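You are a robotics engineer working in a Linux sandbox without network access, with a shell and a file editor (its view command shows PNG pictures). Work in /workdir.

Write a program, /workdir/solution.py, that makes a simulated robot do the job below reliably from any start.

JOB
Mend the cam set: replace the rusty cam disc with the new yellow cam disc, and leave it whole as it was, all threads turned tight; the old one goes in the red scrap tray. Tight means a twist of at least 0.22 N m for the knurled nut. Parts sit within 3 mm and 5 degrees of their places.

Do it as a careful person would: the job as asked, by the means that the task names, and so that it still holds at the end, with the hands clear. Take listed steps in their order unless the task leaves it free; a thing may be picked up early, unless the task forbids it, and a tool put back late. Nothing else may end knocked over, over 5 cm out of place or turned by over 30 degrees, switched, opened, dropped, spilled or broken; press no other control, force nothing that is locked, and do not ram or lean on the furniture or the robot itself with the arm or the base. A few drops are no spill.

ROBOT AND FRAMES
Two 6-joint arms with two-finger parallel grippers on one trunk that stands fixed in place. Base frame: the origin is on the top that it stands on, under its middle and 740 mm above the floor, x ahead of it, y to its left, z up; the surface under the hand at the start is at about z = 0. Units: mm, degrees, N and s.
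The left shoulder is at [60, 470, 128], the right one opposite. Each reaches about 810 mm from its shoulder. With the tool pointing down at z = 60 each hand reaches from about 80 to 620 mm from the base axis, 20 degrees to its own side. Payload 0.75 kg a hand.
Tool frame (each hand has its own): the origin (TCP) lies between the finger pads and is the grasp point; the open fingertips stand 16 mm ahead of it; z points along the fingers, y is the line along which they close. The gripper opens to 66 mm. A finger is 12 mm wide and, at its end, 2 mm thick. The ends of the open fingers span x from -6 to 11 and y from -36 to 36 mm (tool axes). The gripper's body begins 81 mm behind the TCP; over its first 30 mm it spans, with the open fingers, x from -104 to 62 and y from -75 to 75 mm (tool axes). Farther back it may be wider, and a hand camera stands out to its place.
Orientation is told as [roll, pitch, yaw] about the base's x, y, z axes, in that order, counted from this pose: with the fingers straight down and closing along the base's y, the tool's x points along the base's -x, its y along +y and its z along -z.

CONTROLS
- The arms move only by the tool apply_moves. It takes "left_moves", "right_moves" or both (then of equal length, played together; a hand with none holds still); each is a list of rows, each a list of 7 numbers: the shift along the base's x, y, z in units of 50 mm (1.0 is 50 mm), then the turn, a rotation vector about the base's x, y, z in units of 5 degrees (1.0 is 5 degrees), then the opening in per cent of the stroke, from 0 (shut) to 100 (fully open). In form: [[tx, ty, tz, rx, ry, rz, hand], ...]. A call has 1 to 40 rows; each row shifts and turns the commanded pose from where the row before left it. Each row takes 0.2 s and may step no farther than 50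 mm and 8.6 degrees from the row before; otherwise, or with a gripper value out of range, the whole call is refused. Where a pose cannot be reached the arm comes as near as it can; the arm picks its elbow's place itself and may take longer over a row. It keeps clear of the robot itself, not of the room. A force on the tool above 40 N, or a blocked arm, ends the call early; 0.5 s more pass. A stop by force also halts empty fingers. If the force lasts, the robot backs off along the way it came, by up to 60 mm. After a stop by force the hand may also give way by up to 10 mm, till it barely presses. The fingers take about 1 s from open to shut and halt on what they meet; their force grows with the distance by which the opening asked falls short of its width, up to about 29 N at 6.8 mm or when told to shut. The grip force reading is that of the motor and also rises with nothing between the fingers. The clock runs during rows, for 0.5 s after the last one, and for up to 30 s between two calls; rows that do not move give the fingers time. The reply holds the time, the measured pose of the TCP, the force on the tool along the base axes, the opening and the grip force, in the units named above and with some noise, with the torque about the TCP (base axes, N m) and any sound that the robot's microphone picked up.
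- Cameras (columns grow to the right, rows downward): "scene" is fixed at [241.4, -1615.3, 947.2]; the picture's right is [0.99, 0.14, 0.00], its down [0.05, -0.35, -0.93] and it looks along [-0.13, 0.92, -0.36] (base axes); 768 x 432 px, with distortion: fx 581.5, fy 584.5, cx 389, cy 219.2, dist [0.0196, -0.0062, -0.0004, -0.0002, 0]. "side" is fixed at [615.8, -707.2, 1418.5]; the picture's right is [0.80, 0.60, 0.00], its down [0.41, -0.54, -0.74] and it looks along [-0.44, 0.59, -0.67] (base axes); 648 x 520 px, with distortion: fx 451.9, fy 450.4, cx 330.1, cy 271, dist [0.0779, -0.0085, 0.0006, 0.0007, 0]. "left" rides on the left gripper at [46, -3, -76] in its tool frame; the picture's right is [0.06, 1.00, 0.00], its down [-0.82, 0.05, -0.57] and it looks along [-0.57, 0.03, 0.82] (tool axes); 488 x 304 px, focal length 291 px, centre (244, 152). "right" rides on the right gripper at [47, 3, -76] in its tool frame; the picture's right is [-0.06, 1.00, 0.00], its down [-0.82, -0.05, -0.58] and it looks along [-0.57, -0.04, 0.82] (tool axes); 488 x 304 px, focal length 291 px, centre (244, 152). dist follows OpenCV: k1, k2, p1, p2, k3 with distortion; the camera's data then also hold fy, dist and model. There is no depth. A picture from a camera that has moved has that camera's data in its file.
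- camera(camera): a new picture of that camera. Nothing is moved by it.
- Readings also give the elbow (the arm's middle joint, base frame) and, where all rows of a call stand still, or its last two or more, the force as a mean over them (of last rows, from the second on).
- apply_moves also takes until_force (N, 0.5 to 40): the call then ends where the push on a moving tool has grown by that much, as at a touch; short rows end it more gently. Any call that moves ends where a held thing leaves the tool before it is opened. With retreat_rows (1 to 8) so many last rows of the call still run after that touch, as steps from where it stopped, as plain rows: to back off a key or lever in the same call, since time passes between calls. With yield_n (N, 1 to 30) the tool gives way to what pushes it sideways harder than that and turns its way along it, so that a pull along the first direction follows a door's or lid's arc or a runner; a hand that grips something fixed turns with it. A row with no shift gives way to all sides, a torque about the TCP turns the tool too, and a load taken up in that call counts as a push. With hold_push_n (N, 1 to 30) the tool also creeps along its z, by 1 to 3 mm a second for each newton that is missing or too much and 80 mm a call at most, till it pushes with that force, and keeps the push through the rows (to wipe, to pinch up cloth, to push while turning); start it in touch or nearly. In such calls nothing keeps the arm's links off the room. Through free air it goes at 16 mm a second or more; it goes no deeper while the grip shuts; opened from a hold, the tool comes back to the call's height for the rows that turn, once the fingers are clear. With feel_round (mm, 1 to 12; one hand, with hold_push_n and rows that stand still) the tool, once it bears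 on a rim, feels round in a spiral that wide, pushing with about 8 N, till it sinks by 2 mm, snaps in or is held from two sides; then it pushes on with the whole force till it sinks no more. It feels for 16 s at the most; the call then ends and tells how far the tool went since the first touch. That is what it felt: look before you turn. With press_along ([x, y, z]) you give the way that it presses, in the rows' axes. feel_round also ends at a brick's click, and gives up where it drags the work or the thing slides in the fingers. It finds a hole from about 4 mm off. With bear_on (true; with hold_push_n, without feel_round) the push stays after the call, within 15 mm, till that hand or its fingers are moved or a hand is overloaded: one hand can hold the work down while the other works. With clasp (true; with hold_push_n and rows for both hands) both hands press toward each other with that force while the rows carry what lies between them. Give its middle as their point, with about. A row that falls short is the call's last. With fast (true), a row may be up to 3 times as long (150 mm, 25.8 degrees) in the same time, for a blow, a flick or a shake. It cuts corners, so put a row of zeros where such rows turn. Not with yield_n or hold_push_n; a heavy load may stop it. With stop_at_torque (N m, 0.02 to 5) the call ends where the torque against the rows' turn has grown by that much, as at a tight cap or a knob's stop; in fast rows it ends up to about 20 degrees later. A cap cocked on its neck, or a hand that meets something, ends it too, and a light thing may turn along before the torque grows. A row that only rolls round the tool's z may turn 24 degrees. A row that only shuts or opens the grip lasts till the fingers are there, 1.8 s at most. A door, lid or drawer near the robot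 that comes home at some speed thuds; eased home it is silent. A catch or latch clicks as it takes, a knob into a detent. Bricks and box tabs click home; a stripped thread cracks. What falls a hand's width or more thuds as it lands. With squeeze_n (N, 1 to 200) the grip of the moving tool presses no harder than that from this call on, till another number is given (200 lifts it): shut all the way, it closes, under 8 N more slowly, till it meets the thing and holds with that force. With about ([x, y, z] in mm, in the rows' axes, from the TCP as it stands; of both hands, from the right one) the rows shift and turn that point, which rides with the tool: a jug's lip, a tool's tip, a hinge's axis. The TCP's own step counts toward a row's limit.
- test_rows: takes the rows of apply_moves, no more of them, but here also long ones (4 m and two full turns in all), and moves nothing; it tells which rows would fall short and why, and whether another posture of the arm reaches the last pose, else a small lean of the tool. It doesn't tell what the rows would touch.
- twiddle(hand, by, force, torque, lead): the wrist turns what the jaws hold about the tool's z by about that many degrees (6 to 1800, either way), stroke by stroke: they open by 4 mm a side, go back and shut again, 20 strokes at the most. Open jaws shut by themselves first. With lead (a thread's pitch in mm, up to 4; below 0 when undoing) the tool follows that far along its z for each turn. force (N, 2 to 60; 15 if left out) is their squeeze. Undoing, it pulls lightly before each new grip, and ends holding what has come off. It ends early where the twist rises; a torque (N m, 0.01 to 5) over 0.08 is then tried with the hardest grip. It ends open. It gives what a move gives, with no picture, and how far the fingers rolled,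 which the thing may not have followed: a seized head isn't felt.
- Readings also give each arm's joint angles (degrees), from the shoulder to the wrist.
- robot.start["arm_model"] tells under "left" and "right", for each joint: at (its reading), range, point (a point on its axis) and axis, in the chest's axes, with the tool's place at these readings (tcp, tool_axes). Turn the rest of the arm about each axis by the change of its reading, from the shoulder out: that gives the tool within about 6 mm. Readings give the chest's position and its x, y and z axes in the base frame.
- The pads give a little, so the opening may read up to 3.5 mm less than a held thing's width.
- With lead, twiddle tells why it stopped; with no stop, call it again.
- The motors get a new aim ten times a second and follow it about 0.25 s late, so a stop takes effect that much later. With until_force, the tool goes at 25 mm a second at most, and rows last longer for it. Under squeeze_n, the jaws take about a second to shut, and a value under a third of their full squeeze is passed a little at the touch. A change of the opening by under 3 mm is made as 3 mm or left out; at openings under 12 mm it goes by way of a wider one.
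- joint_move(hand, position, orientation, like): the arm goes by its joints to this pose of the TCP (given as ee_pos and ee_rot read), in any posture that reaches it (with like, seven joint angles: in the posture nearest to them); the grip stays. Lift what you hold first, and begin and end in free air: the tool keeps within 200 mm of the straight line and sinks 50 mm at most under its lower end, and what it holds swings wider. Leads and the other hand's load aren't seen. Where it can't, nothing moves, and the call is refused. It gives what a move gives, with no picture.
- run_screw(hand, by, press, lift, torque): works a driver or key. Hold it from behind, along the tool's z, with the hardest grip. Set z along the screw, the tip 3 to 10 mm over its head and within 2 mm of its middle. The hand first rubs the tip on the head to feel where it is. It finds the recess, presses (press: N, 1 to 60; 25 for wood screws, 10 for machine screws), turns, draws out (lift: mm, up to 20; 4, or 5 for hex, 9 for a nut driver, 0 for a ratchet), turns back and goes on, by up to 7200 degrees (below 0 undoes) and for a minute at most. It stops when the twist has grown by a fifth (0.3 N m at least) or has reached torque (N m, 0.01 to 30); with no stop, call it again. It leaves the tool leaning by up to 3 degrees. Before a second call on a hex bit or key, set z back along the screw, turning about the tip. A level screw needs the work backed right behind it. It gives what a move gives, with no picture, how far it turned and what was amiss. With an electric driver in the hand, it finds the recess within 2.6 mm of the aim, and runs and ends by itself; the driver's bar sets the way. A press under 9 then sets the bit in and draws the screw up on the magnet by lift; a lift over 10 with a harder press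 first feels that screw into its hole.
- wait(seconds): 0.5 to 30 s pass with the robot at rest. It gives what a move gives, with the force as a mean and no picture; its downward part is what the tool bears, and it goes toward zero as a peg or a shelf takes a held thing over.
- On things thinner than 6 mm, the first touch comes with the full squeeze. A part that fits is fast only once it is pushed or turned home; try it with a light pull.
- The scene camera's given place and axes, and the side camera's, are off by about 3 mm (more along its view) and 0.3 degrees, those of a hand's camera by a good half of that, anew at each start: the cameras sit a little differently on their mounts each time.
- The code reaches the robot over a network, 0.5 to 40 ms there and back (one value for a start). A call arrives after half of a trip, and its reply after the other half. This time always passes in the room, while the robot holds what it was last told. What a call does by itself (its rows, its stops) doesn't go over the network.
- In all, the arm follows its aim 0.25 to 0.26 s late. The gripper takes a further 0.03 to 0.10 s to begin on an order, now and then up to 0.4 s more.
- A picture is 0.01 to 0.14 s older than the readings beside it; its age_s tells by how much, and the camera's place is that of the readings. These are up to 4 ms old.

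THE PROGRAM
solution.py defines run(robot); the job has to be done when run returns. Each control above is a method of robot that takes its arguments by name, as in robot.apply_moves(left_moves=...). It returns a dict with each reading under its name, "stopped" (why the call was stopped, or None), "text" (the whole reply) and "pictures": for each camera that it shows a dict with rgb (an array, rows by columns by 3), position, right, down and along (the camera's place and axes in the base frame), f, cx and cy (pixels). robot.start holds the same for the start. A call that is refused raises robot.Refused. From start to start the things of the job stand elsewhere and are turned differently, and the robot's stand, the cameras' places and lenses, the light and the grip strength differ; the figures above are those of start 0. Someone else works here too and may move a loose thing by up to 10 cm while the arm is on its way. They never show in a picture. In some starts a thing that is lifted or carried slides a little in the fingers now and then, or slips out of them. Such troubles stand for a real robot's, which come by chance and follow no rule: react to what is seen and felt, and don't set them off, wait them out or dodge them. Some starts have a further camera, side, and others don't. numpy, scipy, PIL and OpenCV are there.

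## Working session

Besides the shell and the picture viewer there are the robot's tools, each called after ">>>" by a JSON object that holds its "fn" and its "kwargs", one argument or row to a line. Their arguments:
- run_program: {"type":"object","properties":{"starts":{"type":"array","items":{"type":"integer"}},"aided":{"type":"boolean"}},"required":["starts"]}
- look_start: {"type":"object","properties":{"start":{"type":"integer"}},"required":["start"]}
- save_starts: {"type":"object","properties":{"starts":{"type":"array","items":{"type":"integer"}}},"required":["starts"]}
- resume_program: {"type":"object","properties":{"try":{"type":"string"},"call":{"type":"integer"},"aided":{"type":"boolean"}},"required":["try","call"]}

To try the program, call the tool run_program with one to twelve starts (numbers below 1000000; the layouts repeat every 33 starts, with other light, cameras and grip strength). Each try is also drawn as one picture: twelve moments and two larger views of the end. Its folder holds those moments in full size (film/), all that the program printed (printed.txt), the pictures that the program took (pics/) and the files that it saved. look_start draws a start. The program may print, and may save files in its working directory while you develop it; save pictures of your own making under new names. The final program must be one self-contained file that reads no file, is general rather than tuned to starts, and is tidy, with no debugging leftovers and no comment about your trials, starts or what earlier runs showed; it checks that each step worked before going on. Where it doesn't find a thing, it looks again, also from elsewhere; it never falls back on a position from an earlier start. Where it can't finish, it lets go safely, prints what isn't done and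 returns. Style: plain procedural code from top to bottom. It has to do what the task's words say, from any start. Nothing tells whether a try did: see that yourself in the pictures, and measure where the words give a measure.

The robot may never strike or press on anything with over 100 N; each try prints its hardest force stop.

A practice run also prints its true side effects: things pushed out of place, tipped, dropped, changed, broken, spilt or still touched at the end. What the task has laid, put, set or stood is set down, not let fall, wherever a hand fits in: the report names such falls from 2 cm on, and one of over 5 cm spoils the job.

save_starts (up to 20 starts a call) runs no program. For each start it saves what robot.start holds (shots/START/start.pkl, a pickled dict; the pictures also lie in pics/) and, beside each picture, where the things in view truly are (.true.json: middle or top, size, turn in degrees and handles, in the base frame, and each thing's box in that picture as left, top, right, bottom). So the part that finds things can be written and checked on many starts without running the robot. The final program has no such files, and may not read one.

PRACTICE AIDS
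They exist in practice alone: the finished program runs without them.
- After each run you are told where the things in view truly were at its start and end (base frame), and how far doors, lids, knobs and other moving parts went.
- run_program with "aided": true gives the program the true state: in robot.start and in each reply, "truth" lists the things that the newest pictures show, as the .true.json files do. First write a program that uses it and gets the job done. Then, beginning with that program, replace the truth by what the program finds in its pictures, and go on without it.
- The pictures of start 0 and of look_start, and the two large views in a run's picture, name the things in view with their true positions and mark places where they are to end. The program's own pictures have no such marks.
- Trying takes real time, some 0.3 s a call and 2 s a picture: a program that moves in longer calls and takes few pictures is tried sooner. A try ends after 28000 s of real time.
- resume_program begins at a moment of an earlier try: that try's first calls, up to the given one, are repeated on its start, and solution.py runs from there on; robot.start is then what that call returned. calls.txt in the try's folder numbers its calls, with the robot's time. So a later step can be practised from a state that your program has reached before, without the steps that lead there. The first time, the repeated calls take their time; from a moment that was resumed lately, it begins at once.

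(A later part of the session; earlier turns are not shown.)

```bash
cd /workdir && cat parts.py room.py
```

```text
from core import *

# ---------------------------------------------------------------- the parts
# Edge of each top face as (angle, radius) corners, edge and flat of the bore there, thickness.
LOBE = [(-94, 22.4), (-25, 35.5), (25, 35.5), (94, 22.4)]
SHAPES = {
    "nut": {"outline": [(0, 16.3)], "bore": 6.2, "flat": None, "thick": 14},
    "collar": {"outline": [(0, 18.9)], "bore": 10.4, "flat": None, "thick": 8},
    "spacer": {"outline": [(0, 15.7)], "bore": 10.4, "flat": None, "thick": 10},
    "red": {"outline": [(-1.5, 20.4), (45, 20.4), (336, 33.4), (344, 33.4)], "bore": 11.4, "flat": 9.05, "thick": 8},
    "green": {"outline": [(a + b, r) for b in (0, 180) for a, r in ((-20, 32.4), (20, 32.4), (68, 21.4), (112, 21.4))],
              "bore": 11.4, "flat": 9.05, "thick": 8},
    "yellow": {"outline": LOBE, "bore": 11.4, "flat": 9.05, "thick": 8},
    "rusty": {"outline": LOBE, "bore": 10.4, "flat": 8.2, "thick": 8},
}
# The pile from the top down, each part with the height of its seat; and the heights of the shaft's shoulder and tip.
PILE = [("knurled nut", "nut", 100), ("thrust collar", "collar", 92), ("red cam disc", "red", 84), ("upper spacer", "spacer", 74),
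        ("green cam disc", "green", 66), ("lower spacer", "spacer", 56), ("rusty cam disc", "rusty", 48)]
SHOULDER, THREAD_TOP, PITCH = 98.0, 111.0, 1.5
MIRROR = np.diag([1.0, -1.0, 1.0])


def radius_of(kind):
    return max(r for _, r in SHAPES[kind]["outline"]) + 0.5


def rims(kind, step=5):
    """The outer and the inner edge of a part's top face, in the part's own axes."""
    shape, angles = SHAPES[kind], np.arange(0, 360, step)
    rays = turn(2, angles)[..., 0]
    outer = np.interp(angles, *np.transpose(shape["outline"]), period=360)
    inner = np.minimum(shape["bore"], (shape["flat"] or 99) / np.maximum(-rays[:, 1], 0.01))
    return rays * outer[:, None], rays * inner[:, None]


def edge_points(kind):
    """Points along both edges of the top face, and the directions that lead off the face there."""
    outer, inner = rims(kind)
    points = np.vstack([outer, inner[::2]])
    along = np.vstack([np.roll(outer, -1, 0) - np.roll(outer, 1, 0), (np.roll(inner, 1, 0) - np.roll(inner, -1, 0))[::2]])
    normals = np.cross(along, UP)
    return points, normals / np.linalg.norm(normals, axis=1, keepdims=True)


def colours_at(view, points):
    """The picture's colours at points in the base frame (two leading indices); NaN outside the picture."""
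    if "smooth" not in view:
        view["smooth"] = cv2.GaussianBlur(view["rgb"].astype(np.float32), (0, 0), 0.7)
    uv = project(view, points).astype(np.float32)
    return cv2.remap(view["smooth"], uv[..., 0], uv[..., 1], cv2.INTER_LINEAR, borderValue=(np.nan,) * 3)


def likeness(kind, rgb):
    """From -1 to 1: how well each colour suits a thing of this kind."""
    r, g, b = np.moveaxis(np.log(rgb + 8.0), -1, 0)
    warm, cool, light = r - g, g - b, (r + g + b) / 3
    margins = {
        "yellow": [(cool - 0.3) / 0.2, (0.5 - warm) / 0.15, (warm + 0.1) / 0.1],
        "spacer": [(cool - 0.2) / 0.2, (0.6 - warm) / 0.15, (warm + 0.1) / 0.1],
        "rusty": [(warm - 0.12) / 0.15, (0.85 - warm) / 0.15, (cool - 0.1) / 0.15],
        "red": [(warm - 0.25) / 0.2, (0.25 + 0.1 * warm - cool) / 0.12],
        "green": [(cool - 0.17) / 0.12, (-warm - 0.25) / 0.15],
        "blue": [(-cool - 0.25) / 0.15, (-warm - 0.15) / 0.15],
        "collar": [(warm + 0.22) / 0.12, (0.25 - warm) / 0.1, (0.25 - np.abs(cool)) / 0.1, (4.6 - light) / 0.3],
        "nut": [(warm + 0.22) / 0.12, (0.25 - warm) / 0.1, (0.25 - np.abs(cool)) / 0.1, (light - 4.3) / 0.3],
    }[kind]
    return np.nan_to_num(np.clip(np.min(margins, axis=0), -1, 1))


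def match_shape(view, kind, centre, axes, reach, yaws):
    """The best score, top centre and axes of a part that lies within reach of the centre, in the plane of the axes."""
    res, size = (0.75 if reach < 30 else 1.5), radius_of(kind) + 4.5
    n, m = int((reach + size) / res), int(size / res)
    grid = np.stack([*np.meshgrid(np.arange(-n, n + 1), np.arange(-n, n + 1)), np.zeros((2 * n + 1,) * 2)], axis=-1) * res
    suits = likeness(kind, colours_at(view, centre + grid @ axes.T)).astype(np.float32)
    best = (-1.0, centre, axes)
    for yaw in yaws:
        face = np.zeros((2 * m + 1,) * 2, np.uint8)
        cv2.fillPoly(face, [np.round(((rim @ turn(2, yaw).T)[:, :2] / res + m) * 16).astype(np.int32) for rim in rims(kind)], 1, shift=4)
        around = (cv2.distanceTransform(1 - face, cv2.DIST_L2, 3) < 4.5 / res) & (face == 0)
        scores = cv2.matchTemplate(suits, (face / face.sum() - around / around.sum()).astype(np.float32) / 2, cv2.TM_CCORR)
        _, score, _, (u, v) = cv2.minMaxLoc(scores)
        if score > best[0]:
            best = (score, centre + axes @ grid[v + m, u + m], axes @ turn(2, yaw))
    return best


def find_edges(view, kind, centre, axes, span):
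    """Model points, the pixels where the face's colour ends near each, and the edge's normal in the picture."""
    def tones(rgb):
        root = np.sqrt(np.maximum(rgb, 0) + 4)
        return 2.2 * root - 1.2 * root.mean(axis=-1, keepdims=True)

    points, normals = edge_points(kind)
    outer, inner = rims(kind)
    face = colours_at(view, centre + np.array([inner + t * (outer - inner) for t in (0.3, 0.55, 0.8)]) @ axes.T)
    suits = likeness(kind, face)
    face = tones(np.median(np.nan_to_num(face[suits >= min(np.percentile(suits, 85), 0.1)]), axis=0))
    if kind in ("collar", "spacer"):
        # Their sides look like their tops, so the top's edge shows only where no side is in view.
        hidden = np.sum((normals @ axes.T) * (view["at"] - centre - points @ axes.T), axis=1) < 8
        points, normals = points[hidden], normals[hidden]
    steps = np.linspace(-span - 0.6, span + 0.6, 41)
    lines = centre + (points[:, None] + steps[:, None] * normals[:, None]) @ axes.T
    apart = np.linalg.norm(tones(colours_at(view, lines)) - face, axis=-1)
    gain, before = np.nan_to_num(apart[:, 4:] - apart[:, :-4]), np.nan_to_num(apart[:, :-4], nan=99)
    alike = 1.2 + 0.12 * np.linalg.norm(face)
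    k, rows = np.argmax(gain / (1 + (before / alike) ** 2), axis=1), np.arange(len(points))
    for _ in range(6):
        k = k + (gain[rows, np.minimum(k + 1, 36)] > gain[rows, k])
    good = (k > 0) & (k < 36) & (gain[rows, k] > 0.14 * span) & (before[rows, np.maximum(k - 6, 0)] < 2.5 * alike)
    pixels = project(view, lines[rows, k + 2])
    along = project(view, lines[rows, k + 2] + np.cross(UP, normals) @ axes.T) - pixels
    across = along[:, ::-1] * [1, -1] / np.maximum(np.linalg.norm(along, axis=1, keepdims=True), 1e-6)
    return points[good], pixels[good], across[good], len(points)


def fit_part(views, kind, centre, axes, spread):
    """Refines a part's top centre and axes from its edges. The spread (mm and degrees, in the part's axes) tells
    how far each may be off. Also gives the share of the edge that was found where the model has it."""
    def pose(x):
        return centre + axes @ x[:3], axes @ from_rotvec(x[3:])

    def misses(x):
        c, r = pose(x)
        return np.concatenate([np.sum((project(view, c + points @ r.T) - pixels) * across, axis=1)
                               for view, (points, pixels, across, _) in zip(views, found)])

    x = np.zeros(6)
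    for span, soft in ((2.8, 5.0), (2.2, 2.5), (1.8, 1.2), (1.5, 0.8)):
        found = [find_edges(view, kind, *pose(x), span) for view in views]
        for _ in range(3):
            miss = misses(x)
            slope = np.stack([(misses(x + 0.01 * step) - miss) / 0.01 for step in np.eye(6)], axis=1)
            weight = 1 / (1 + (miss / soft) ** 2)
            prior = np.array(spread, float) ** -2
            x = x - np.linalg.solve(slope.T @ (slope * weight[:, None]) + np.diag(prior), slope.T @ (weight * miss) + prior * x)
    return *pose(x), np.sum(np.abs(misses(x)) < 1.3) / sum(f[3] for f in found)


def yaw_of(axes):
    return np.degrees(np.arctan2(axes[..., 1, 0], axes[..., 0, 0]))


def spot_part(view, kind, centre, axes, reach, swivel, spread):
    """A part's top centre, axes and edge share, sought within reach (mm) and swivel (degrees) of a guess, or None.
    The axes of a disc that lies face down are mirrored."""
    keyed, found = SHAPES[kind]["flat"] is not None, []
    for side in ([np.eye(3), MIRROR] if keyed and swivel >= 180 else [np.eye(3)]):
        score, c, r = match_shape(view, kind, centre, axes @ side, reach, np.arange(-swivel, swivel + 1, 6) if keyed else [0])
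        if score > 0.45:
            for half in ([0, 180] if kind == "green" and swivel >= 180 else [0]):
                found.append(fit_part([view], kind, c, r @ turn(2, half), [*spread[:5], spread[5] if keyed else 0.01]))
        if kind == "green":
            break
    found = [f for f in found if f[2] > 0.4]
    return max(found, key=lambda f: f[2]) if found else None


def holds_for(kind, leans):
    """Ways to grip a part: its top centre and axes in the tool's frame, the width between the fingers, and a cost."""
    shape, holds = SHAPES[kind], []
    outer = rims(kind, 2)[0]
    depth = shape["thick"] - {"nut": 3.5, "spacer": 2.8, "collar": 2.4}.get(kind, 1.8)
    tip = np.array([2.5 if shape["flat"] else 0.5, 0.0, 16.0])
    for angle in range(0, 360, 10):
        x, y, _ = (outer @ turn(2, angle)).T
        one, other, width = np.mean(x[y > y.max() - 0.25]), np.mean(x[y < y.min() + 0.25]), np.ptp(y) + 1
        if width < 60.5 and abs(one - other) < 5.5:
            for lean in leans:
                between = turn(2, angle) @ [(one + other) / 2, (y.max() + y.min()) / 2, 5 * np.sin(np.radians(-lean)) - depth]
                axes = tool_axes(angle, lean).T
                holds.append({"centre": tip - axes @ between, "axes": axes, "width": width, "cost": 2.5 * width - 1.5 * lean})
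    return holds


def tool_for(hold, centre, axes):
    """The tool's pose when the part in this hold has its top centre and axes there."""
    tool = axes @ np.swapaxes(hold["axes"], -1, -2)
    return centre - (tool @ hold["centre"][..., None])[..., 0], tool
from parts import *

# ---------------------------------------------------------------- keeping clear of things
# Balls (x, y, z, radius) that cover the hand in its own axes, beginning with the fingers and what they may hold.
FINGER_BALLS = [(2, 36, 8, 8), (2, -36, 8, 8), (26, 0, 10, 8), (-26, 0, 10, 8), (0, 42, -18, 16), (0, -42, -18, 16), (0, 46, -50, 22), (0, -46, -50, 22)]
HAND_BALLS = np.array(FINGER_BALLS + [(0, y, -98, 28) for y in (-50, -18, 18, 50)]
                      + [(-50, 0, -118, 28), (-84, 0, -106, 30), (46, 0, -86, 18), (0, 0, -135, 40), (0, 0, -168, 36), (0, 0, -200, 36)], float)
# The trunk as rods (end, end, radius).
TRUNK = [((0, 0, 0), (0, 0, 30), 50), ((0, 0, 60), (0, 0, 90), 36), ((0, 0, 100), (-175, 0, 570), 20), ((-175, 0, 690), (-100, 0, 680), 55)]
# The leaflet is a wedge: half its length, and its cross-section (y, z) from the front edge over the top to the back.
LEAFLET_HALF, LEAFLET_SECTION = 210.0, np.array([(-97.0, 0.0), (53.0, 265.0), (97.0, 0.0)])
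TRAY_HALF, TRAY_HEIGHT, TRAY_FLOOR = np.array([75.0, 60.0]), 30.0, 4.0
JOINT_LOW, JOINT_HIGH = np.array([-150, -80, 34, -120, 15, -170]), np.array([150, 68, 160, 120, 123, 170])


def arm_balls(arm, q):
    """Centres and radii of balls that cover the arm at the joint angles q, the hand's first."""
    elbow, wrist = chain(arm["shoulder"], q + arm["errors"][:6])[:2]
    point, axes = true_tool(arm, q)
    crook = arm["shoulder"] + (turn(2, q[..., 0]) @ turn(1, q[..., 1]))[..., 2] * 300
    links = [wrist + t * (elbow - wrist) for t in np.arange(1, 11) / 10] + [crook + t * (arm["shoulder"] - crook) for t in np.arange(5) / 8]
    hand = point[..., None, :] + HAND_BALLS[:, :3] @ np.swapaxes(axes, -1, -2)
    return np.concatenate([hand, np.stack(links, axis=-2)], axis=-2), np.r_[HAND_BALLS[:, 3], [27] * 9, 36, [30] * 5]


def to_segment(points, a, b):
    a, b = np.asarray(a, float), np.asarray(b, float)
    t = np.clip((points - a) @ (b - a) / np.dot(b - a, b - a), 0, 1)
    return np.linalg.norm(points - a - t[..., None] * (b - a), axis=-1)


def to_cylinder(points, place, radius, height):
    out = np.linalg.norm(points[..., :2] - place[:2], axis=-1) - radius
    return np.hypot(np.maximum(out, 0), np.maximum(points[..., 2] - height, 0))


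def to_leaflet(points, pose):
    x, y, z = np.moveaxis((points - pose * [1, 1, 0]) @ turn(2, pose[2]), -1, 0)
    front, top, back = LEAFLET_SECTION
    across = np.minimum(*(to_segment(np.stack([y, z], axis=-1), foot, top) for foot in (front, back)))
    inside = z < np.interp(y, *LEAFLET_SECTION.T)
    return np.hypot(np.maximum(np.abs(x) - LEAFLET_HALF, 0), np.where(inside, 0, across))


def to_tray(points, pose):
    local = (points - pose * [1, 1, 0]) @ turn(2, pose[2])
    return np.linalg.norm(np.maximum(np.abs(local) - [*TRAY_HALF, TRAY_HEIGHT], 0), axis=-1)


def distances(world, points):
    """How far the points are from each thing on the table, less a margin for that thing."""
    parts, stack = world["parts"], world["stack"]
    pile = max([48] + [part["centre"][2] for part in parts if part["on_shaft"]])
    gaps = {"trunk": np.min([to_segment(points, a, b) - r for a, b, r in TRUNK], axis=0) - 8,
            "bases": np.min([to_cylinder(points, arm["shoulder"], 105, 120) for arm in world["arms"]], axis=0) - 10,
            "leaflet": to_leaflet(points, world["leaflet"]) - 10,
            "tray": to_tray(points, world["tray"]) - 5,
            "stack": np.min([to_cylinder(points, stack, *size) for size in ((51, 14), (37, min(pile, 92)), (19, pile), (10, THREAD_TOP))], axis=0) - 3}
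    for part in parts:
        if not part["on_shaft"] and not part["held"]:
            gaps[part["name"]] = to_cylinder(points, part["centre"], radius_of(part["kind"]) - 4, part["centre"][2])
    return gaps


def clearance(world, arm, q, touching=(), alone=False):
    """The least room (mm) that the arm has at the joint angles q, also to its limits. The fingers may meet the
    things named as touching. Alone, it takes no heed of the other arm."""
    centres, radii = arm_balls(arm, q)
    least = 3.0 * np.minimum(q - JOINT_LOW, JOINT_HIGH - q).min(axis=-1)
    for name, gap in dict(distances(world, centres), table=centres[..., 2] - 6).items():
        least = np.minimum(least, (gap - radii)[..., len(FINGER_BALLS) if name in touching else 0:].min(axis=-1))
    for other in world["arms"]:
        if other is not arm and not alone:
            apart = cKDTree(arm_balls(other, other["q"])[0]).query(centres)[0]
            least = np.minimum(least, (apart - radii).min(axis=-1) - 60)
    return least
```

```bash
cd /workdir && cat motion.py survey.py harness.py
```

```text
from room import *

# ---------------------------------------------------------------- moving
# How far a joint's command leads its reading before friction lets it move, and how far gravity offsets it.
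SLACK = np.array([0.35, 0.5, 0.42, 0.12, 0.13, 0.2])
SAG = np.array([0.0, -0.6, -0.4, 0.0, -0.15, 0.0])
STROKE = 66.0


def take_readings(arm, reply):
    side = arm["side"]
    arm["read"] = (np.array(reply[side + "_ee_pos"], float),
                   Rotation.from_euler("xyz", reply[side + "_ee_rot"], degrees=True).as_matrix() @ TOOL_DOWN)
    arm["q"] = joints(arm["shoulder"], *arm["read"])
    arm["twist"] = float(reply[side + "_moment"][2])
    arm["opening"] = float(reply[side + "_opening"])


def make_arm(start, side):
    shoulder = np.array(start["chest position"], float) + start["arm_model"][side]["point"][1]
    arm = {"side": side, "shoulder": shoulder, "errors": np.zeros(len(ERROR_SPREAD)), "grip": 100.0, "hold": None, "views": [], "shots": [],
           "sight_shot": np.zeros(0, int), "sight_mark": np.zeros(0, int), "sight_ray": np.zeros((0, 2))}
    take_readings(arm, start)
    view = make_view(start["pictures"][side])
    point, axes = arm["aim"] = arm["read"]
    arm["mount"] = (axes.T @ (view["at"] - point), axes.T @ view["axes"])
    arm["focal"] = view["focal"]
    return arm


def tool_now(arm):
    return true_tool(arm, arm["q"])


def joints_for(arm, point, axes):
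    return joints(arm["shoulder"], *motor_pose(arm, point, axes))


def drive(robot, arm, path, free=True, **options):
    """Takes the joints along a path, a row a step, and tells why it was stopped, if it was. The rows count from the
    commanded pose, which is not reported: it is tracked, and set right by the readings when the hand is free."""
    lead = SLACK * np.clip(np.diff(np.vstack([arm["q"], path]), axis=0) / 0.12, -1, 1)
    aims, longest = [arm["aim"]], 2.9 if options.get("fast") else 1
    for point, axes in zip(*chain(arm["shoulder"], path + lead + SAG)[2:]):
        (start, start_axes), swing = aims[-1], to_rotvec(axes @ aims[-1][1].T)
        n = int(max(np.linalg.norm(point - start) / 49, np.linalg.norm(swing) / 8.4) / longest) + 1
        aims += [(start + t * (point - start), from_rotvec(t * swing) @ start_axes) for t in np.arange(1, n + 1) / n]
    for first in range(0, len(aims) - 1, 40):
        batch = aims[first:first + 41]
        rows = [np.r_[(b[0] - a[0]) / 50, to_rotvec(b[1] @ a[1].T) / 5, arm["grip"]].tolist() for a, b in zip(batch, batch[1:])]
        reply = robot.apply_moves(**{arm["side"] + "_moves": rows}, **options)
        take_readings(arm, reply)
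        if reply["stopped"]:
            arm["aim"] = arm["read"]
            if "row's line" in reply["text"]:
                point, axes = min(batch, key=lambda aim: np.linalg.norm(aim[0] - arm["read"][0]))
                arm["aim"] = (np.r_[point[:2], arm["read"][0][2]], axes)
            return reply["stopped"]
    arm["aim"] = aims[-1]
    if free:
        lag = np.clip(joints(arm["shoulder"], *arm["aim"]) - SAG - arm["q"], -SLACK, SLACK)
        arm["aim"] = chain(arm["shoulder"], arm["q"] + SAG + lag)[2:]
    return None


def set_fingers(robot, arm, opening, wait=True):
    arm["grip"] = float(min(100 * opening / STROKE, 100))
    if wait:
        take_readings(arm, robot.apply_moves(**{arm["side"] + "_moves": [[0, 0, 0, 0, 0, 0, arm["grip"]]]}))


def line_to(arm, point, axes, step=15.0):
    """A joint path along the straight line from where the tool is."""
    start, start_axes = tool_now(arm)
    swing = to_rotvec(axes @ start_axes.T)
    n = int(max(np.linalg.norm(point - start) / step, np.linalg.norm(swing) / 6)) + 1
    t = np.arange(1, n + 1)[:, None] / n
    return joints_for(arm, start + t * (point - start), from_rotvec(t * swing) @ start_axes)


def settle(robot, arm, point, axes, within, step=15.0):
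    """Goes straight to a nearby pose and corrects until the tool is there. Tells if it got there."""
    for k in range(9):
        now, now_axes = tool_now(arm)
        if max(np.linalg.norm(now - point), np.linalg.norm(to_rotvec(now_axes @ axes.T))) < within * (1 + 0.12 * k):
            return True
        if drive(robot, arm, line_to(arm, point, axes, step)):
            break
    return False


def feel_down(robot, arm, point, axes, force):
    """Lowers the tool toward a pose until it bears on something. Tells how far above the pose it stays."""
    drive(robot, arm, line_to(arm, point - 8 * UP, axes, 5.0), free=False, until_force=force)
    return tool_now(arm)[0][2] - point[2]


def rise(robot, arm, height, step=15.0):
    point, axes = tool_now(arm)
    if point[2] < height:
        drive(robot, arm, line_to(arm, np.array([point[0], point[1], height]), axes, step))


def rows_needed(arm, a, b):
    """About how many rows the straight way between two sets of joint angles takes."""
    points, axes = chain(arm["shoulder"], a + (b - a) * np.linspace(0, 1, 7).reshape((-1,) + (1,) * np.ndim(a + b)))[2:]
    cosines = (np.sum(axes[1:] * axes[:-1], axis=(-1, -2)) - 1) / 2
    return np.maximum(np.linalg.norm(np.diff(points, axis=0), axis=-1) / 38, np.degrees(np.arccos(np.clip(cosines, -1, 1))) / 7.2).sum(axis=0)


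def plan_route(world, arm, goal):
    """Corners (joint angles) of the shortest clear way to the goal over a few raised poses, or None."""
    nodes = [arm["q"], goal]
    for end in (arm["q"], goal):
        point, axes = chain(arm["shoulder"], end)[2:]
        out = (point - arm["shoulder"]) * [1, 1, 0]
        for height, reach in ((point[2] + 40, 999), (160, 999), (215, 999), (265, 480), (310, 430), (320, 330), (320, 220), (140, 220)):
            shorter = min(reach / np.linalg.norm(out), 1)
            for up_axes in ([axes] if height < 300 else [axes, tool_axes(end[0])]):
                nodes.append(joints(arm["shoulder"], arm["shoulder"] * [1, 1, 0] + shorter * out + max(height, point[2]) * UP, up_axes))
    nodes = np.array(nodes)
    room = clearance(world, arm, nodes)
    keep = np.r_[True, True, room[2:] > 6]
    nodes, room = nodes[keep], room[keep]
    cost, checked = rows_needed(arm, nodes[:, None], nodes[None]) + 1.0, set()
    while True:
        before = dijkstra(np.where(cost < 1e5, cost, 0), indices=0, return_predecessors=True)[1]
        if before[1] < 0:
            return None
        route = [1]
        while route[0] != 0:
            route.insert(0, before[route[0]])
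        legs = [leg for leg in zip(route, route[1:]) if leg not in checked]
        if not legs:
            return nodes[route]
        for a, b in legs:
            t = np.linspace(0, 1, int(3 * cost[a, b]) + 3)
            wanted = np.minimum(14, np.minimum(room[a] + 4 * t * cost[a, b], room[b] + 4 * (1 - t) * cost[a, b]) - 3)
            if np.all(clearance(world, arm, nodes[a] + t[:, None] * (nodes[b] - nodes[a])) >= wanted):
                checked.add((a, b))
            else:
                cost[a, b] = cost[b, a] = 1e6


def travel(robot, world, arm, point, axes):
    """Takes the tool to a pose by a clear way. Tells if it got there."""
    corners = plan_route(world, arm, joints_for(arm, point, axes))
    if corners is None:
        return False
    path = []
    for a, b in zip(corners, corners[1:]):
        n = int(rows_needed(arm, a, b)) + 1
        path += [a + (b - a) * k / n for k in range(1, n + 1)]
    return not drive(robot, arm, np.array(path))
from motion import *

# ---------------------------------------------------------------- the first survey of the table
AREA_X, AREA_Y = np.arange(-450.0, 851.0, 5.0), np.arange(-700.0, 701.0, 5.0)
AREA = np.stack([*np.meshgrid(AREA_X, AREA_Y), np.zeros((len(AREA_Y), len(AREA_X)))], axis=-1)


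def read_map(view, picture, points):
    """A one-channel picture's values at points in the base frame (two leading indices); 0 outside of it."""
    uv = project(view, points).astype(np.float32)
    return cv2.remap(picture.astype(np.float32), uv[..., 0], uv[..., 1], cv2.INTER_LINEAR)


def area_map(view, kind, z):
    """How well the colour at each cell of the table's area, at height z, suits the kind (0 to 1)."""
    return read_map(view, np.maximum(likeness(kind, cv2.GaussianBlur(view["rgb"].astype(np.float32), (0, 0), 0.8)), 0), AREA + z * UP)


def blur(cells, mm):
    return cv2.GaussianBlur(cells, (0, 0), mm / 5.0)


def best_cell(cells):
    k = np.unravel_index(np.argmax(cells), cells.shape)
    return AREA[k].copy(), float(cells[k])


def find_leaflet(views, stack):
    """Place and yaw of the leaflet, which faces the cam set: where it covers the most white and the least table."""
    maps = []
    for view in views:
        rgb, table = cv2.GaussianBlur(view["rgb"].astype(np.float32), (0, 0), 1.0), table_mask(view["rgb"])
        level = np.median(rgb[table][:, 1]) if table.sum() > 500 else 130.0
        plain = (np.ptp(rgb, axis=-1) < 0.17 * rgb.max(axis=-1)) & (rgb[..., 0] > 0.97 * rgb[..., 2] - 12)
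        white = plain * np.clip((rgb[..., 1] / level - 0.75) / 0.4, 0, 1)
        maps.append(np.where(table, -1.0, 1.2 * white - 0.2).astype(np.float32) * view["trust"])
    front, top, back = LEAFLET_SECTION
    sheets = [[(-LEAFLET_HALF, *front), (LEAFLET_HALF, *front), (LEAFLET_HALF, *end), (-LEAFLET_HALF, *end)] for end in (top, back)]
    gussets = [[(x, *front), (x, *(0.25 * front + 0.75 * top)), (x, *back), (x, *back)] for x in (-130, 130)]
    faces = np.array(sheets + gussets)
    card = np.array([(x, *(front + t * (top - front))) for x in np.linspace(-0.95, 0.95, 9) * LEAFLET_HALF for t in np.linspace(0.05, 0.95, 7)])

    def placed(points, pose):
        return points @ np.swapaxes(turn(2, pose[..., 2]), -1, -2) + pose[..., None, :] * [1, 1, 0]

    def covered(pose, scales):
        total = 0.0
        for view, picture, scale in zip(views, maps, scales):
            mask = np.zeros(picture.shape, np.uint8)
            for face in project(view, placed(faces, pose)):
                if np.abs(face).max() < 8000:
                    cv2.fillConvexPoly(mask, np.round(face * 8).astype(np.int32), 1, shift=3)
            total += cv2.mean(picture, mask)[0] * cv2.countNonZero(mask) * scale
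        return total

    places = AREA[::5, ::5].reshape(-1, 3)
    places = places[np.abs(np.linalg.norm(places - stack, axis=1) - 400) < 250]
    facing = np.degrees(np.arctan2(*(stack - places).T[1::-1])) + 90
    poses = np.vstack([places + np.outer(facing + aside, UP) for aside in range(-40, 41, 8)])
    value = sum(read_map(view, picture, placed(card, poses)).mean(axis=1) for view, picture in zip(views, maps))
    poses = poses[np.argsort(-value)[:60]]
    scales = [(max(np.linalg.norm(view["at"] - poses[0] * [1, 1, 0]), 400) / view["focal"][0] / 350) ** 2 for view in views]
    pose = max(poses, key=lambda pose: covered(pose, scales))
    for size in (25, 10):
        pose = minimize(lambda pose: -covered(pose, scales), pose, method="Nelder-Mead",
                        options={"initial_simplex": pose + np.vstack([np.zeros(3), np.diag([size, size, size / 4])]), "maxfev": 70}).x
    return pose, covered(pose, scales)


def find_tray(views):
    """Middle and yaw of the red tray, and how well it shows."""
    red = sum(area_map(view, "red", 18) * view["trust"] for view in views)
    u, v = np.meshgrid(np.arange(-24, 25) * 5.0, np.arange(-24, 25) * 5.0)
    found = []
    for yaw in range(0, 180, 6):
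        along, across = np.abs(np.stack([u, v], axis=-1) @ turn(2, yaw)[:2, :2]).transpose(2, 0, 1)
        out = np.maximum(along - 75, across - 60)
        inside, around = out < 0, (out > 3) & (out < 25)
        place, score = best_cell(cv2.filter2D(red, -1, inside / inside.sum() - 0.7 * around / around.sum()))
        found.append((score, yaw, *place))
    score, yaw, *place = max(found)
    return np.array(place), yaw, score


def find_stack(views):
    """Where the red, green and blue discs show above each other, and how well."""
    total = 0
    for view in views:
        red = area_map(view, "red", 90)
        red = np.clip(8 * (blur(red, 16) - 1.5 * blur(red, 45)), 0, 1)
        green, blue = (np.clip(14 * blur(area_map(view, kind, z), 20), 0, 1) for kind, z in (("green", 70), ("blue", 36)))
        table = np.clip(3 * blur(read_map(view, table_mask(view["rgb"]), AREA), 40), 0, 1)
        total = total + view["trust"] * red * (0.3 + green + blue) * table
    return best_cell(total)


def find_yellow(views):
    yellow = sum(area_map(view, "yellow", 8) * view["trust"] * np.clip(2 * blur(read_map(view, table_mask(view["rgb"]), AREA), 35), 0, 1) for view in views)
    return best_cell(blur(yellow, 18) - blur(yellow, 50))
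import sys, pickle, numpy as np
np.set_printoptions(precision=2,suppress=True,linewidth=200)
KEYS=('time','left_','right_','chest')
class Spy:
    """dev wrapper: counts calls, prints unusual reply text"""
    def __init__(s,robot,n=0): s.robot=robot; s.start=robot.start; s.Refused=robot.Refused; s.n=n; s.last=robot.start; s.truth=robot.start.get('truth'); s.t=0
    def __getattr__(s,name):
        def f(**kw):
            s.n+=1; r=getattr(s.robot,name)(**kw)
            if name!='camera':
                s.last=r; s.t=r.get('time',s.t)
                x=[l for l in r['text'].split('\n') if not l.startswith(KEYS) and 'joints allow' not in l]
                if x or r['stopped']: print(f'   [{s.n} t={s.t} {name}]',x,r['stopped'] if r['stopped'] and r['stopped'] not in r['text'] else '')
            if r.get('truth'): s.truth=r['truth']
            return r
        return f
def dump(name,obj): pickle.dump(obj,open(name+'.pkl','wb'))
def load(name): return pickle.load(open('/workdir/runs/'+name+'.pkl','rb'))
```

```bash
cd /workdir; cat tmp/exp15.py
```

```text
import sys,time; sys.path.insert(0,'/workdir')
from xp import shot,st,truth,V,resync
from harness import *
from motion import *; from parts import *
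FLAT=np.array([5,5,.05,.05,.05,10])
def go(robot,a,p,R,tol=None):
    p=np.array(p,float); q=joints_for(a,p,R); n=int(max(np.abs(q-a['q']).sum()/6,np.linalg.norm(p-tool_now(a)[0])/30))+1
    path=a['q']+(q-a['q'])*np.arange(1,n+1)[:,None]/n if n>5 else line_to(a,p,R)
    for k in range(0,len(path),40): drive(robot,a,path[k:k+40])
    e0=tool_now(a)[0]-p
    if tol: e=settle(robot,a,p,R,tol); print('    go err',e0,'->%.2f in %d'%(e,a['tries']))
def fetch(robot,a,kind,P,off):
    h=SHAPES[kind]['thick']; R=tool_axes(85); go(robot,a,(*P,150),R); go(robot,a,(*P,55),R); v=shot(robot,a,kind+' find')
    s,c,A=match_shape(v,kind,np.array([*P,h]),np.eye(3),60,(range(0,360,8) if kind!='green' else range(40,140,8)) if SHAPES[kind]['flat'] else [85])
    c,A,q=fit_part([v],kind,c,A,FLAT); c,A,q=fit_part([v],kind,c,A,FLAT); yaw=yaw_of(A) if SHAPES[kind]['flat'] else 85; print(kind,'%.2f %.2f'%(s,q),c,yaw)
    R=tool_axes(yaw); g=c+turn(2,yaw)@[*off,0]; g[2]=0; go(robot,a,g+[0,0,32],R,1.2); go(robot,a,g+[0,0,18],R,0.9)
    a['grip']=0; drive(robot,a,[],1); st(robot,a,'shut'); go(robot,a,g+[0,0,150],R)
def in_hand(robot,a,kind,off):
    v=shot(robot,a,kind+' inhand'); p,T=v['tool']; R0=T@TOOL_DOWN; c0=p+T[:,2]*(18-SHAPES[kind]['thick'])-R0@[*off,0]
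    s,c,R=match_shape(v,kind,c0,R0,10,range(-12,13,4) if SHAPES[kind]['flat'] else [0])
    for i in range(2): c,R,q=fit_part([v],kind,c,R,np.array([3,3,3,.7,6 if SHAPES[kind]['flat'] else 1,6]))
    if not SHAPES[kind]['flat']: R=R0
    print('  held %.2f %.2f'%(s,q),T.T@(c-p),to_rotvec(R0.T@R)); return T.T@(c-p),T.T@R

def spin(robot,a,deg,dz,step=8,**kw):
    n=int(abs(deg)/step)+1; p,R=a['hold']
    t=np.arange(1,n+1)/n
    path=joints_for(a,p+np.outer(t*dz,UP),turn(2,t*deg)@R); a['hold']=(p+dz*UP,turn(2,deg)@R)
    return drive(robot,a,path,free=False,**kw)
def run(robot):
    a,n=load('014_start0/state'); robot=Spy(robot,n); take_readings(a,robot.start); resync(robot,a)
    S=np.array([102.3,-116.0,0]); SY=85
    fetch(robot,a,'nut',(231,-120),(0,0)); h=14
    go(robot,a,S+[0,0,150],tool_axes(100)); go(robot,a,S+[0,0,138],tool_axes(100)); hp,hR=in_hand(robot,a,'nut',(0,0))
    T=tool_axes(100); at=lambda z,T:S+[0,0,z+h]-T@hp
    go(robot,a,at(114,T),T,0.7)
    drive(robot,a,line_to(a,at(100,T),T,3),free=False,until_force=5); st(robot,a,'on'); z=(tool_now(a)[0]-at(0,T)); print('   bottom at',z,truth(robot,'nut')); z=z[2]
    a['hold']=(at(z-1.5,T),T); shot(robot,a,'on')
    for i in range(14):
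        spin(robot,a,-160,-0.67,stop_at_torque=0.2); st(robot,a,'stroke'); stop=robot.last['stopped']
        if stop: break
        a['grip']=70; drive(robot,a,[],1); 
        p=a['hold'][0]; go(robot,a,(*S[:2],p[2]+1),T); settle(robot,a,np.array([*S[:2],p[2]+1]),T,0.9); a['hold']=(np.array([*S[:2],p[2]]),T)
        v=shot(robot,a,'nut'); c,A,q=fit_part([v],'nut',S+[0,0,z+14-0.67*(i+1)],np.eye(3),np.array([1,1,4,2,2,1])); print('   seen',c,to_rotvec(A),q,truth(robot,'nut'))
        a['grip']=0; drive(robot,a,[],1)
    a['hold']=tool_now(a); print('yaw',yaw_of(tool_now(a)[1]@TOOL_DOWN))
    for i in range(16):
        spin(robot,a,-2,0); print(i,'yaw %.1f'%yaw_of(tool_now(a)[1]@TOOL_DOWN),'cmd %.1f'%yaw_of(a['hold'][1]@TOOL_DOWN),a['moment'],a['force'],a['opening'])
    shot(robot,a,'end'); print(truth(robot,'nut'))
    a['grip']=70; drive(robot,a,[],1); p,R=tool_now(a); go(robot,a,p+[0,0,40],R)
    dump('state',(a,robot.n)); dump('views',V)
```

View /workdir/start0/pics/000_side.png

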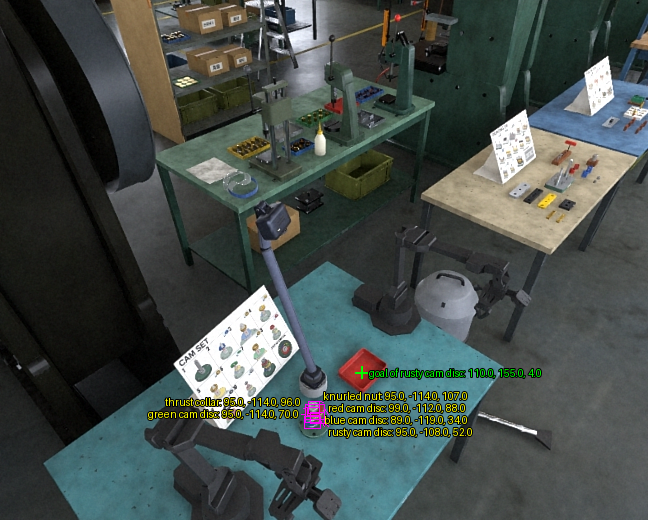

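```bash
cd /workdir && cat tmp/lay.py tmp/ts.py sv.py tmp/exp14.py; ls runs; ls runs/015_start0; cat shots/0/pics/*side*.true.json | head -c 2500
```

```text
import json,glob,numpy as np,pickle
def layout(s):
    T={}
    for f in sorted(glob.glob(f'/workdir/shots/{s}/pics/*.true.json')):
        for t in json.load(open(f))['things']: T.setdefault(t['name'],t)
    return T
if __name__=='__main__':
  for s in range(33):
    T=layout(s); g=lambda n:np.array(T[n].get('centre',T[n].get('top'))[:2]) if n in T else np.array([np.nan]*2)
    S=g('knurled nut'); S=S if S[0]==S[0] else g('thrust collar'); yaw=[T[k]['yaw'] for k in T if k in('red cam disc','green cam disc','blue cam disc','scrap')]
    d=lambda p:' '.join('%4.0f'%np.hypot(*(p-[60,y])) for y in (470,-470))
    print('%2d S'%s,S,'yaw',yaw[:1],'|',d(S),'| tray',g('scrap'),d(g('scrap')),'| Y',g('yellow cam disc'),d(g('yellow cam disc')),'| L',g('leaflet'),T.get('leaflet',{}).get('yaw'))
import sys,os,pickle,time; sys.path.insert(0,'/workdir')
from sv import *; from zoom import zoom; from survey import *; from lay import layout
LL={}
for s in range(33):
  st=pickle.load(open(f'shots/{s}/start.pkl','rb')); T=layout(s); g=lambda n:np.array(T[n].get('centre',T[n].get('top'))[:2]); o='%2d'%s
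  for skip in ('','side'):
    V=[dict(make_view(p),trust=0.3 if c in('left','right') else 1.0) for c,p in st['pictures'].items() if c!=skip]
    S,ss=find_stack(V); t=time.time(); L,ls=find_leaflet(V,S); t1=time.time(); tr,ty,ts=find_tray(V);  Y,ys=find_yellow(V)
    e=lambda p,n:'%3.0f'%np.hypot(*(p[:2]-g(n)))
    sy=T['scrap']['yaw']; loc=turn(2,sy)[:2,:2].T@(L[:2]-g('knurled nut')); LL.setdefault(s,L)
    o+=' || L %4.0f %4.0f %3.0f %.2f'%(*loc,wrap(L[2]-sy),ls)+(' (%s %2.0f)'%(e(L,'leaflet'),wrap(L[2]-T['leaflet']['yaw'])) if 'leaflet' in T else ' '*9)+(' T %s %.1f S %s %.1f Y %s %.2f'%(e(tr,'scrap'),ts,e(S,'knurled nut'),ss,e(Y,'yellow cam disc'),ys) if skip else '')
  print(o)
print(t1-t); pickle.dump(LL,open('tmp/leaf.pkl','wb'))
import sys; sys.path.insert(0,'/workdir/tmp')
from mont import *; from harness import *; import core
def bgr(v): return np.ascontiguousarray(v['rgb'][...,::-1])
def crop(v,c,w,h):
    u,vv=np.round(core.project(v,c)).astype(int); a=np.pad(bgr(v),((300,300),(300,300),(0,0))); return a[300+vv-h//2:300+vv+h//2,300+u-w//2:300+u+w//2]
def rect(v,c,z,half=40,res=0.2,yaw=0):
    g=np.arange(-half,half,res)+res/2; X,Y=np.meshgrid(g,-g); P=np.stack([X,Y,0*X],-1)@core.turn(2,yaw).T+[c[0],c[1],z]
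    uv=core.project(v,P).astype(np.float32); return cv2.remap(bgr(v),uv[...,0],uv[...,1],cv2.INTER_CUBIC)
import sys,time; sys.path.insert(0,'/workdir')
from xp import shot,st,truth,V,resync
from harness import *
from motion import *; from parts import *
FLAT=np.array([5,5,.05,.05,.05,10])
def go(robot,a,p,R,tol=None):
    p=np.array(p,float); q=joints_for(a,p,R); n=int(max(np.abs(q-a['q']).sum()/6,np.linalg.norm(p-tool_now(a)[0])/30))+1
    path=a['q']+(q-a['q'])*np.arange(1,n+1)[:,None]/n if n>5 else line_to(a,p,R)
    for k in range(0,len(path),40): drive(robot,a,path[k:k+40])
    e0=tool_now(a)[0]-p
    if tol: e=settle(robot,a,p,R,tol); print('    go err',e0,'->%.2f in %d'%(e,a['tries']))
def fetch(robot,a,kind,P,off):
    h=SHAPES[kind]['thick']; R=tool_axes(85); go(robot,a,(*P,150),R); go(robot,a,(*P,55),R); v=shot(robot,a,kind+' find')
    s,c,A=match_shape(v,kind,np.array([*P,h]),np.eye(3),60,(range(0,360,8) if kind!='green' else range(40,140,8)) if SHAPES[kind]['flat'] else [85])
    c,A,q=fit_part([v],kind,c,A,FLAT); c,A,q=fit_part([v],kind,c,A,FLAT); yaw=yaw_of(A) if SHAPES[kind]['flat'] else 85; print(kind,'%.2f %.2f'%(s,q),c,yaw)
    R=tool_axes(yaw); g=c+turn(2,yaw)@[*off,0]; g[2]=0; go(robot,a,g+[0,0,32],R,1.2); go(robot,a,g+[0,0,18],R,0.9)
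    a['grip']=0; drive(robot,a,[],1); st(robot,a,'shut'); go(robot,a,g+[0,0,150],R)
def in_hand(robot,a,kind,off):
    v=shot(robot,a,kind+' inhand'); p,T=v['tool']; R0=T@TOOL_DOWN; c0=p+T[:,2]*(18-SHAPES[kind]['thick'])-R0@[*off,0]
    s,c,R=match_shape(v,kind,c0,R0,10,range(-12,13,4) if SHAPES[kind]['flat'] else [0])
    for i in range(2): c,R,q=fit_part([v],kind,c,R,np.array([3,3,3,.7,6 if SHAPES[kind]['flat'] else 1,6]))
    if not SHAPES[kind]['flat']: R=R0
    print('  held %.2f %.2f'%(s,q),T.T@(c-p),to_rotvec(R0.T@R)); return T.T@(c-p),T.T@R
def run(robot):
    a,n=load('012_start0/state'); robot=Spy(robot,n); take_readings(a,robot.start); resync(robot,a)
    S=np.array([102.3,-116.0,0]); SY=85
    for kind,P,off,seat in (('yellow',(138,-281),(6,0),48),('spacer',(315,-210),(0,0),56),('green',(239,-205),(0,0),66),('spacer',(301,-126),(0,0),74),('red',(273,-44),(0,-4),84),('collar',(193,-37),(0,0),92)):
        fetch(robot,a,kind,P,off); h=SHAPES[kind]['thick']
        go(robot,a,S+[0,0,150],tool_axes(SY)); go(robot,a,S+[0,0,135],tool_axes(SY)); hp,hR=in_hand(robot,a,kind,off)
        T=turn(2,SY)@hR.T; at=lambda z:S+[0,0,z+h]-T@hp
        go(robot,a,at(114),T,0.9); go(robot,a,at(102),T,0.9)
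        drive(robot,a,line_to(a,at(seat-8),T,5),free=False,until_force=9); st(robot,a,'in'); print('   bottom at',tool_now(a)[0]-at(0))
        a['grip']=100 if SHAPES[kind]['flat'] else 70; drive(robot,a,[],1); st(robot,a,'open'); p=tool_now(a)[0]; go(robot,a,(p[0],p[1],135),T); shot(robot,a,kind+' done'); print(truth(robot,kind)); a['grip']=100;  go(robot,a,(p[0],p[1],150),T)
    dump('state',(a,robot.n)); dump('views',V)
003_start0
004_start0
004_start3
004_start6
005_start0
005_start3
005_start6
006_start0
007_start0
008_start0
009_start0
010_start0
011_start0
012_start0
013_start0
013_start3
014_start0
015_start0
calls.txt
film
film.png
pics
printed.txt
solution.py
state.pkl
views.pkl
{"time_s": 0.0, "things": [{"name": "blue cam disc", "centre": [89.0, -119.0, 34.0], "size": [55.0, 55.0, 8.0], "yaw": 85.0, "tilt": 0, "foot_top_z": [30.0, 38.0], "box": [304, 416, 320, 428]}, {"name": "yellow cam disc", "centre": [171.0, -232.0, 4.0], "size": [59.0, 51.0, 8.0], "yaw": -44.0, "tilt": 0, "foot_top_z": [0.0, 8.0]}, {"name": "green cam disc", "centre": [95.0, -114.0, 70.0], "size": [66.0, 44.0, 8.0], "yaw": 85.0, "tilt": 0, "foot_top_z": [66.0, 74.0], "box": [305, 404, 319, 422]}, {"name": "red cam disc", "centre": [99.0, -112.0, 88.0], "size": [60.0, 54.0, 8.0], "yaw": 85.0, "tilt": 0, "foot_top_z": [84.0, 92.0], "box": [305, 404, 324, 419]}, {"name": "thrust collar", "centre": [95.0, -114.0, 96.0], "size": [38.0, 38.0, 8.0], "yaw": 85.0, "tilt": 0, "foot_top_z": [92.0, 100.0], "box": [307, 407, 319, 415]}, {"name": "knurled nut", "centre": [95.0, -114.0, 107.0], "size": [34.0, 34.0, 14.0], "yaw": 85.0, "tilt": 0, "foot_top_z": [100.0, 114.0], "box": [308, 401, 319, 413]}, {"name": "rusty cam disc", "centre": [95.0, -108.0, 52.0], "size": [59.0, 51.0, 8.0], "yaw": 85.0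, "tilt": 0, "foot_top_z": [48.0, 56.0], "box": [310, 412, 324, 423]}, {"name": "scrap", "top": [110.0, 155.0, 4.0], "size": [144.0, 114.0], "yaw": 85.0}]}
```

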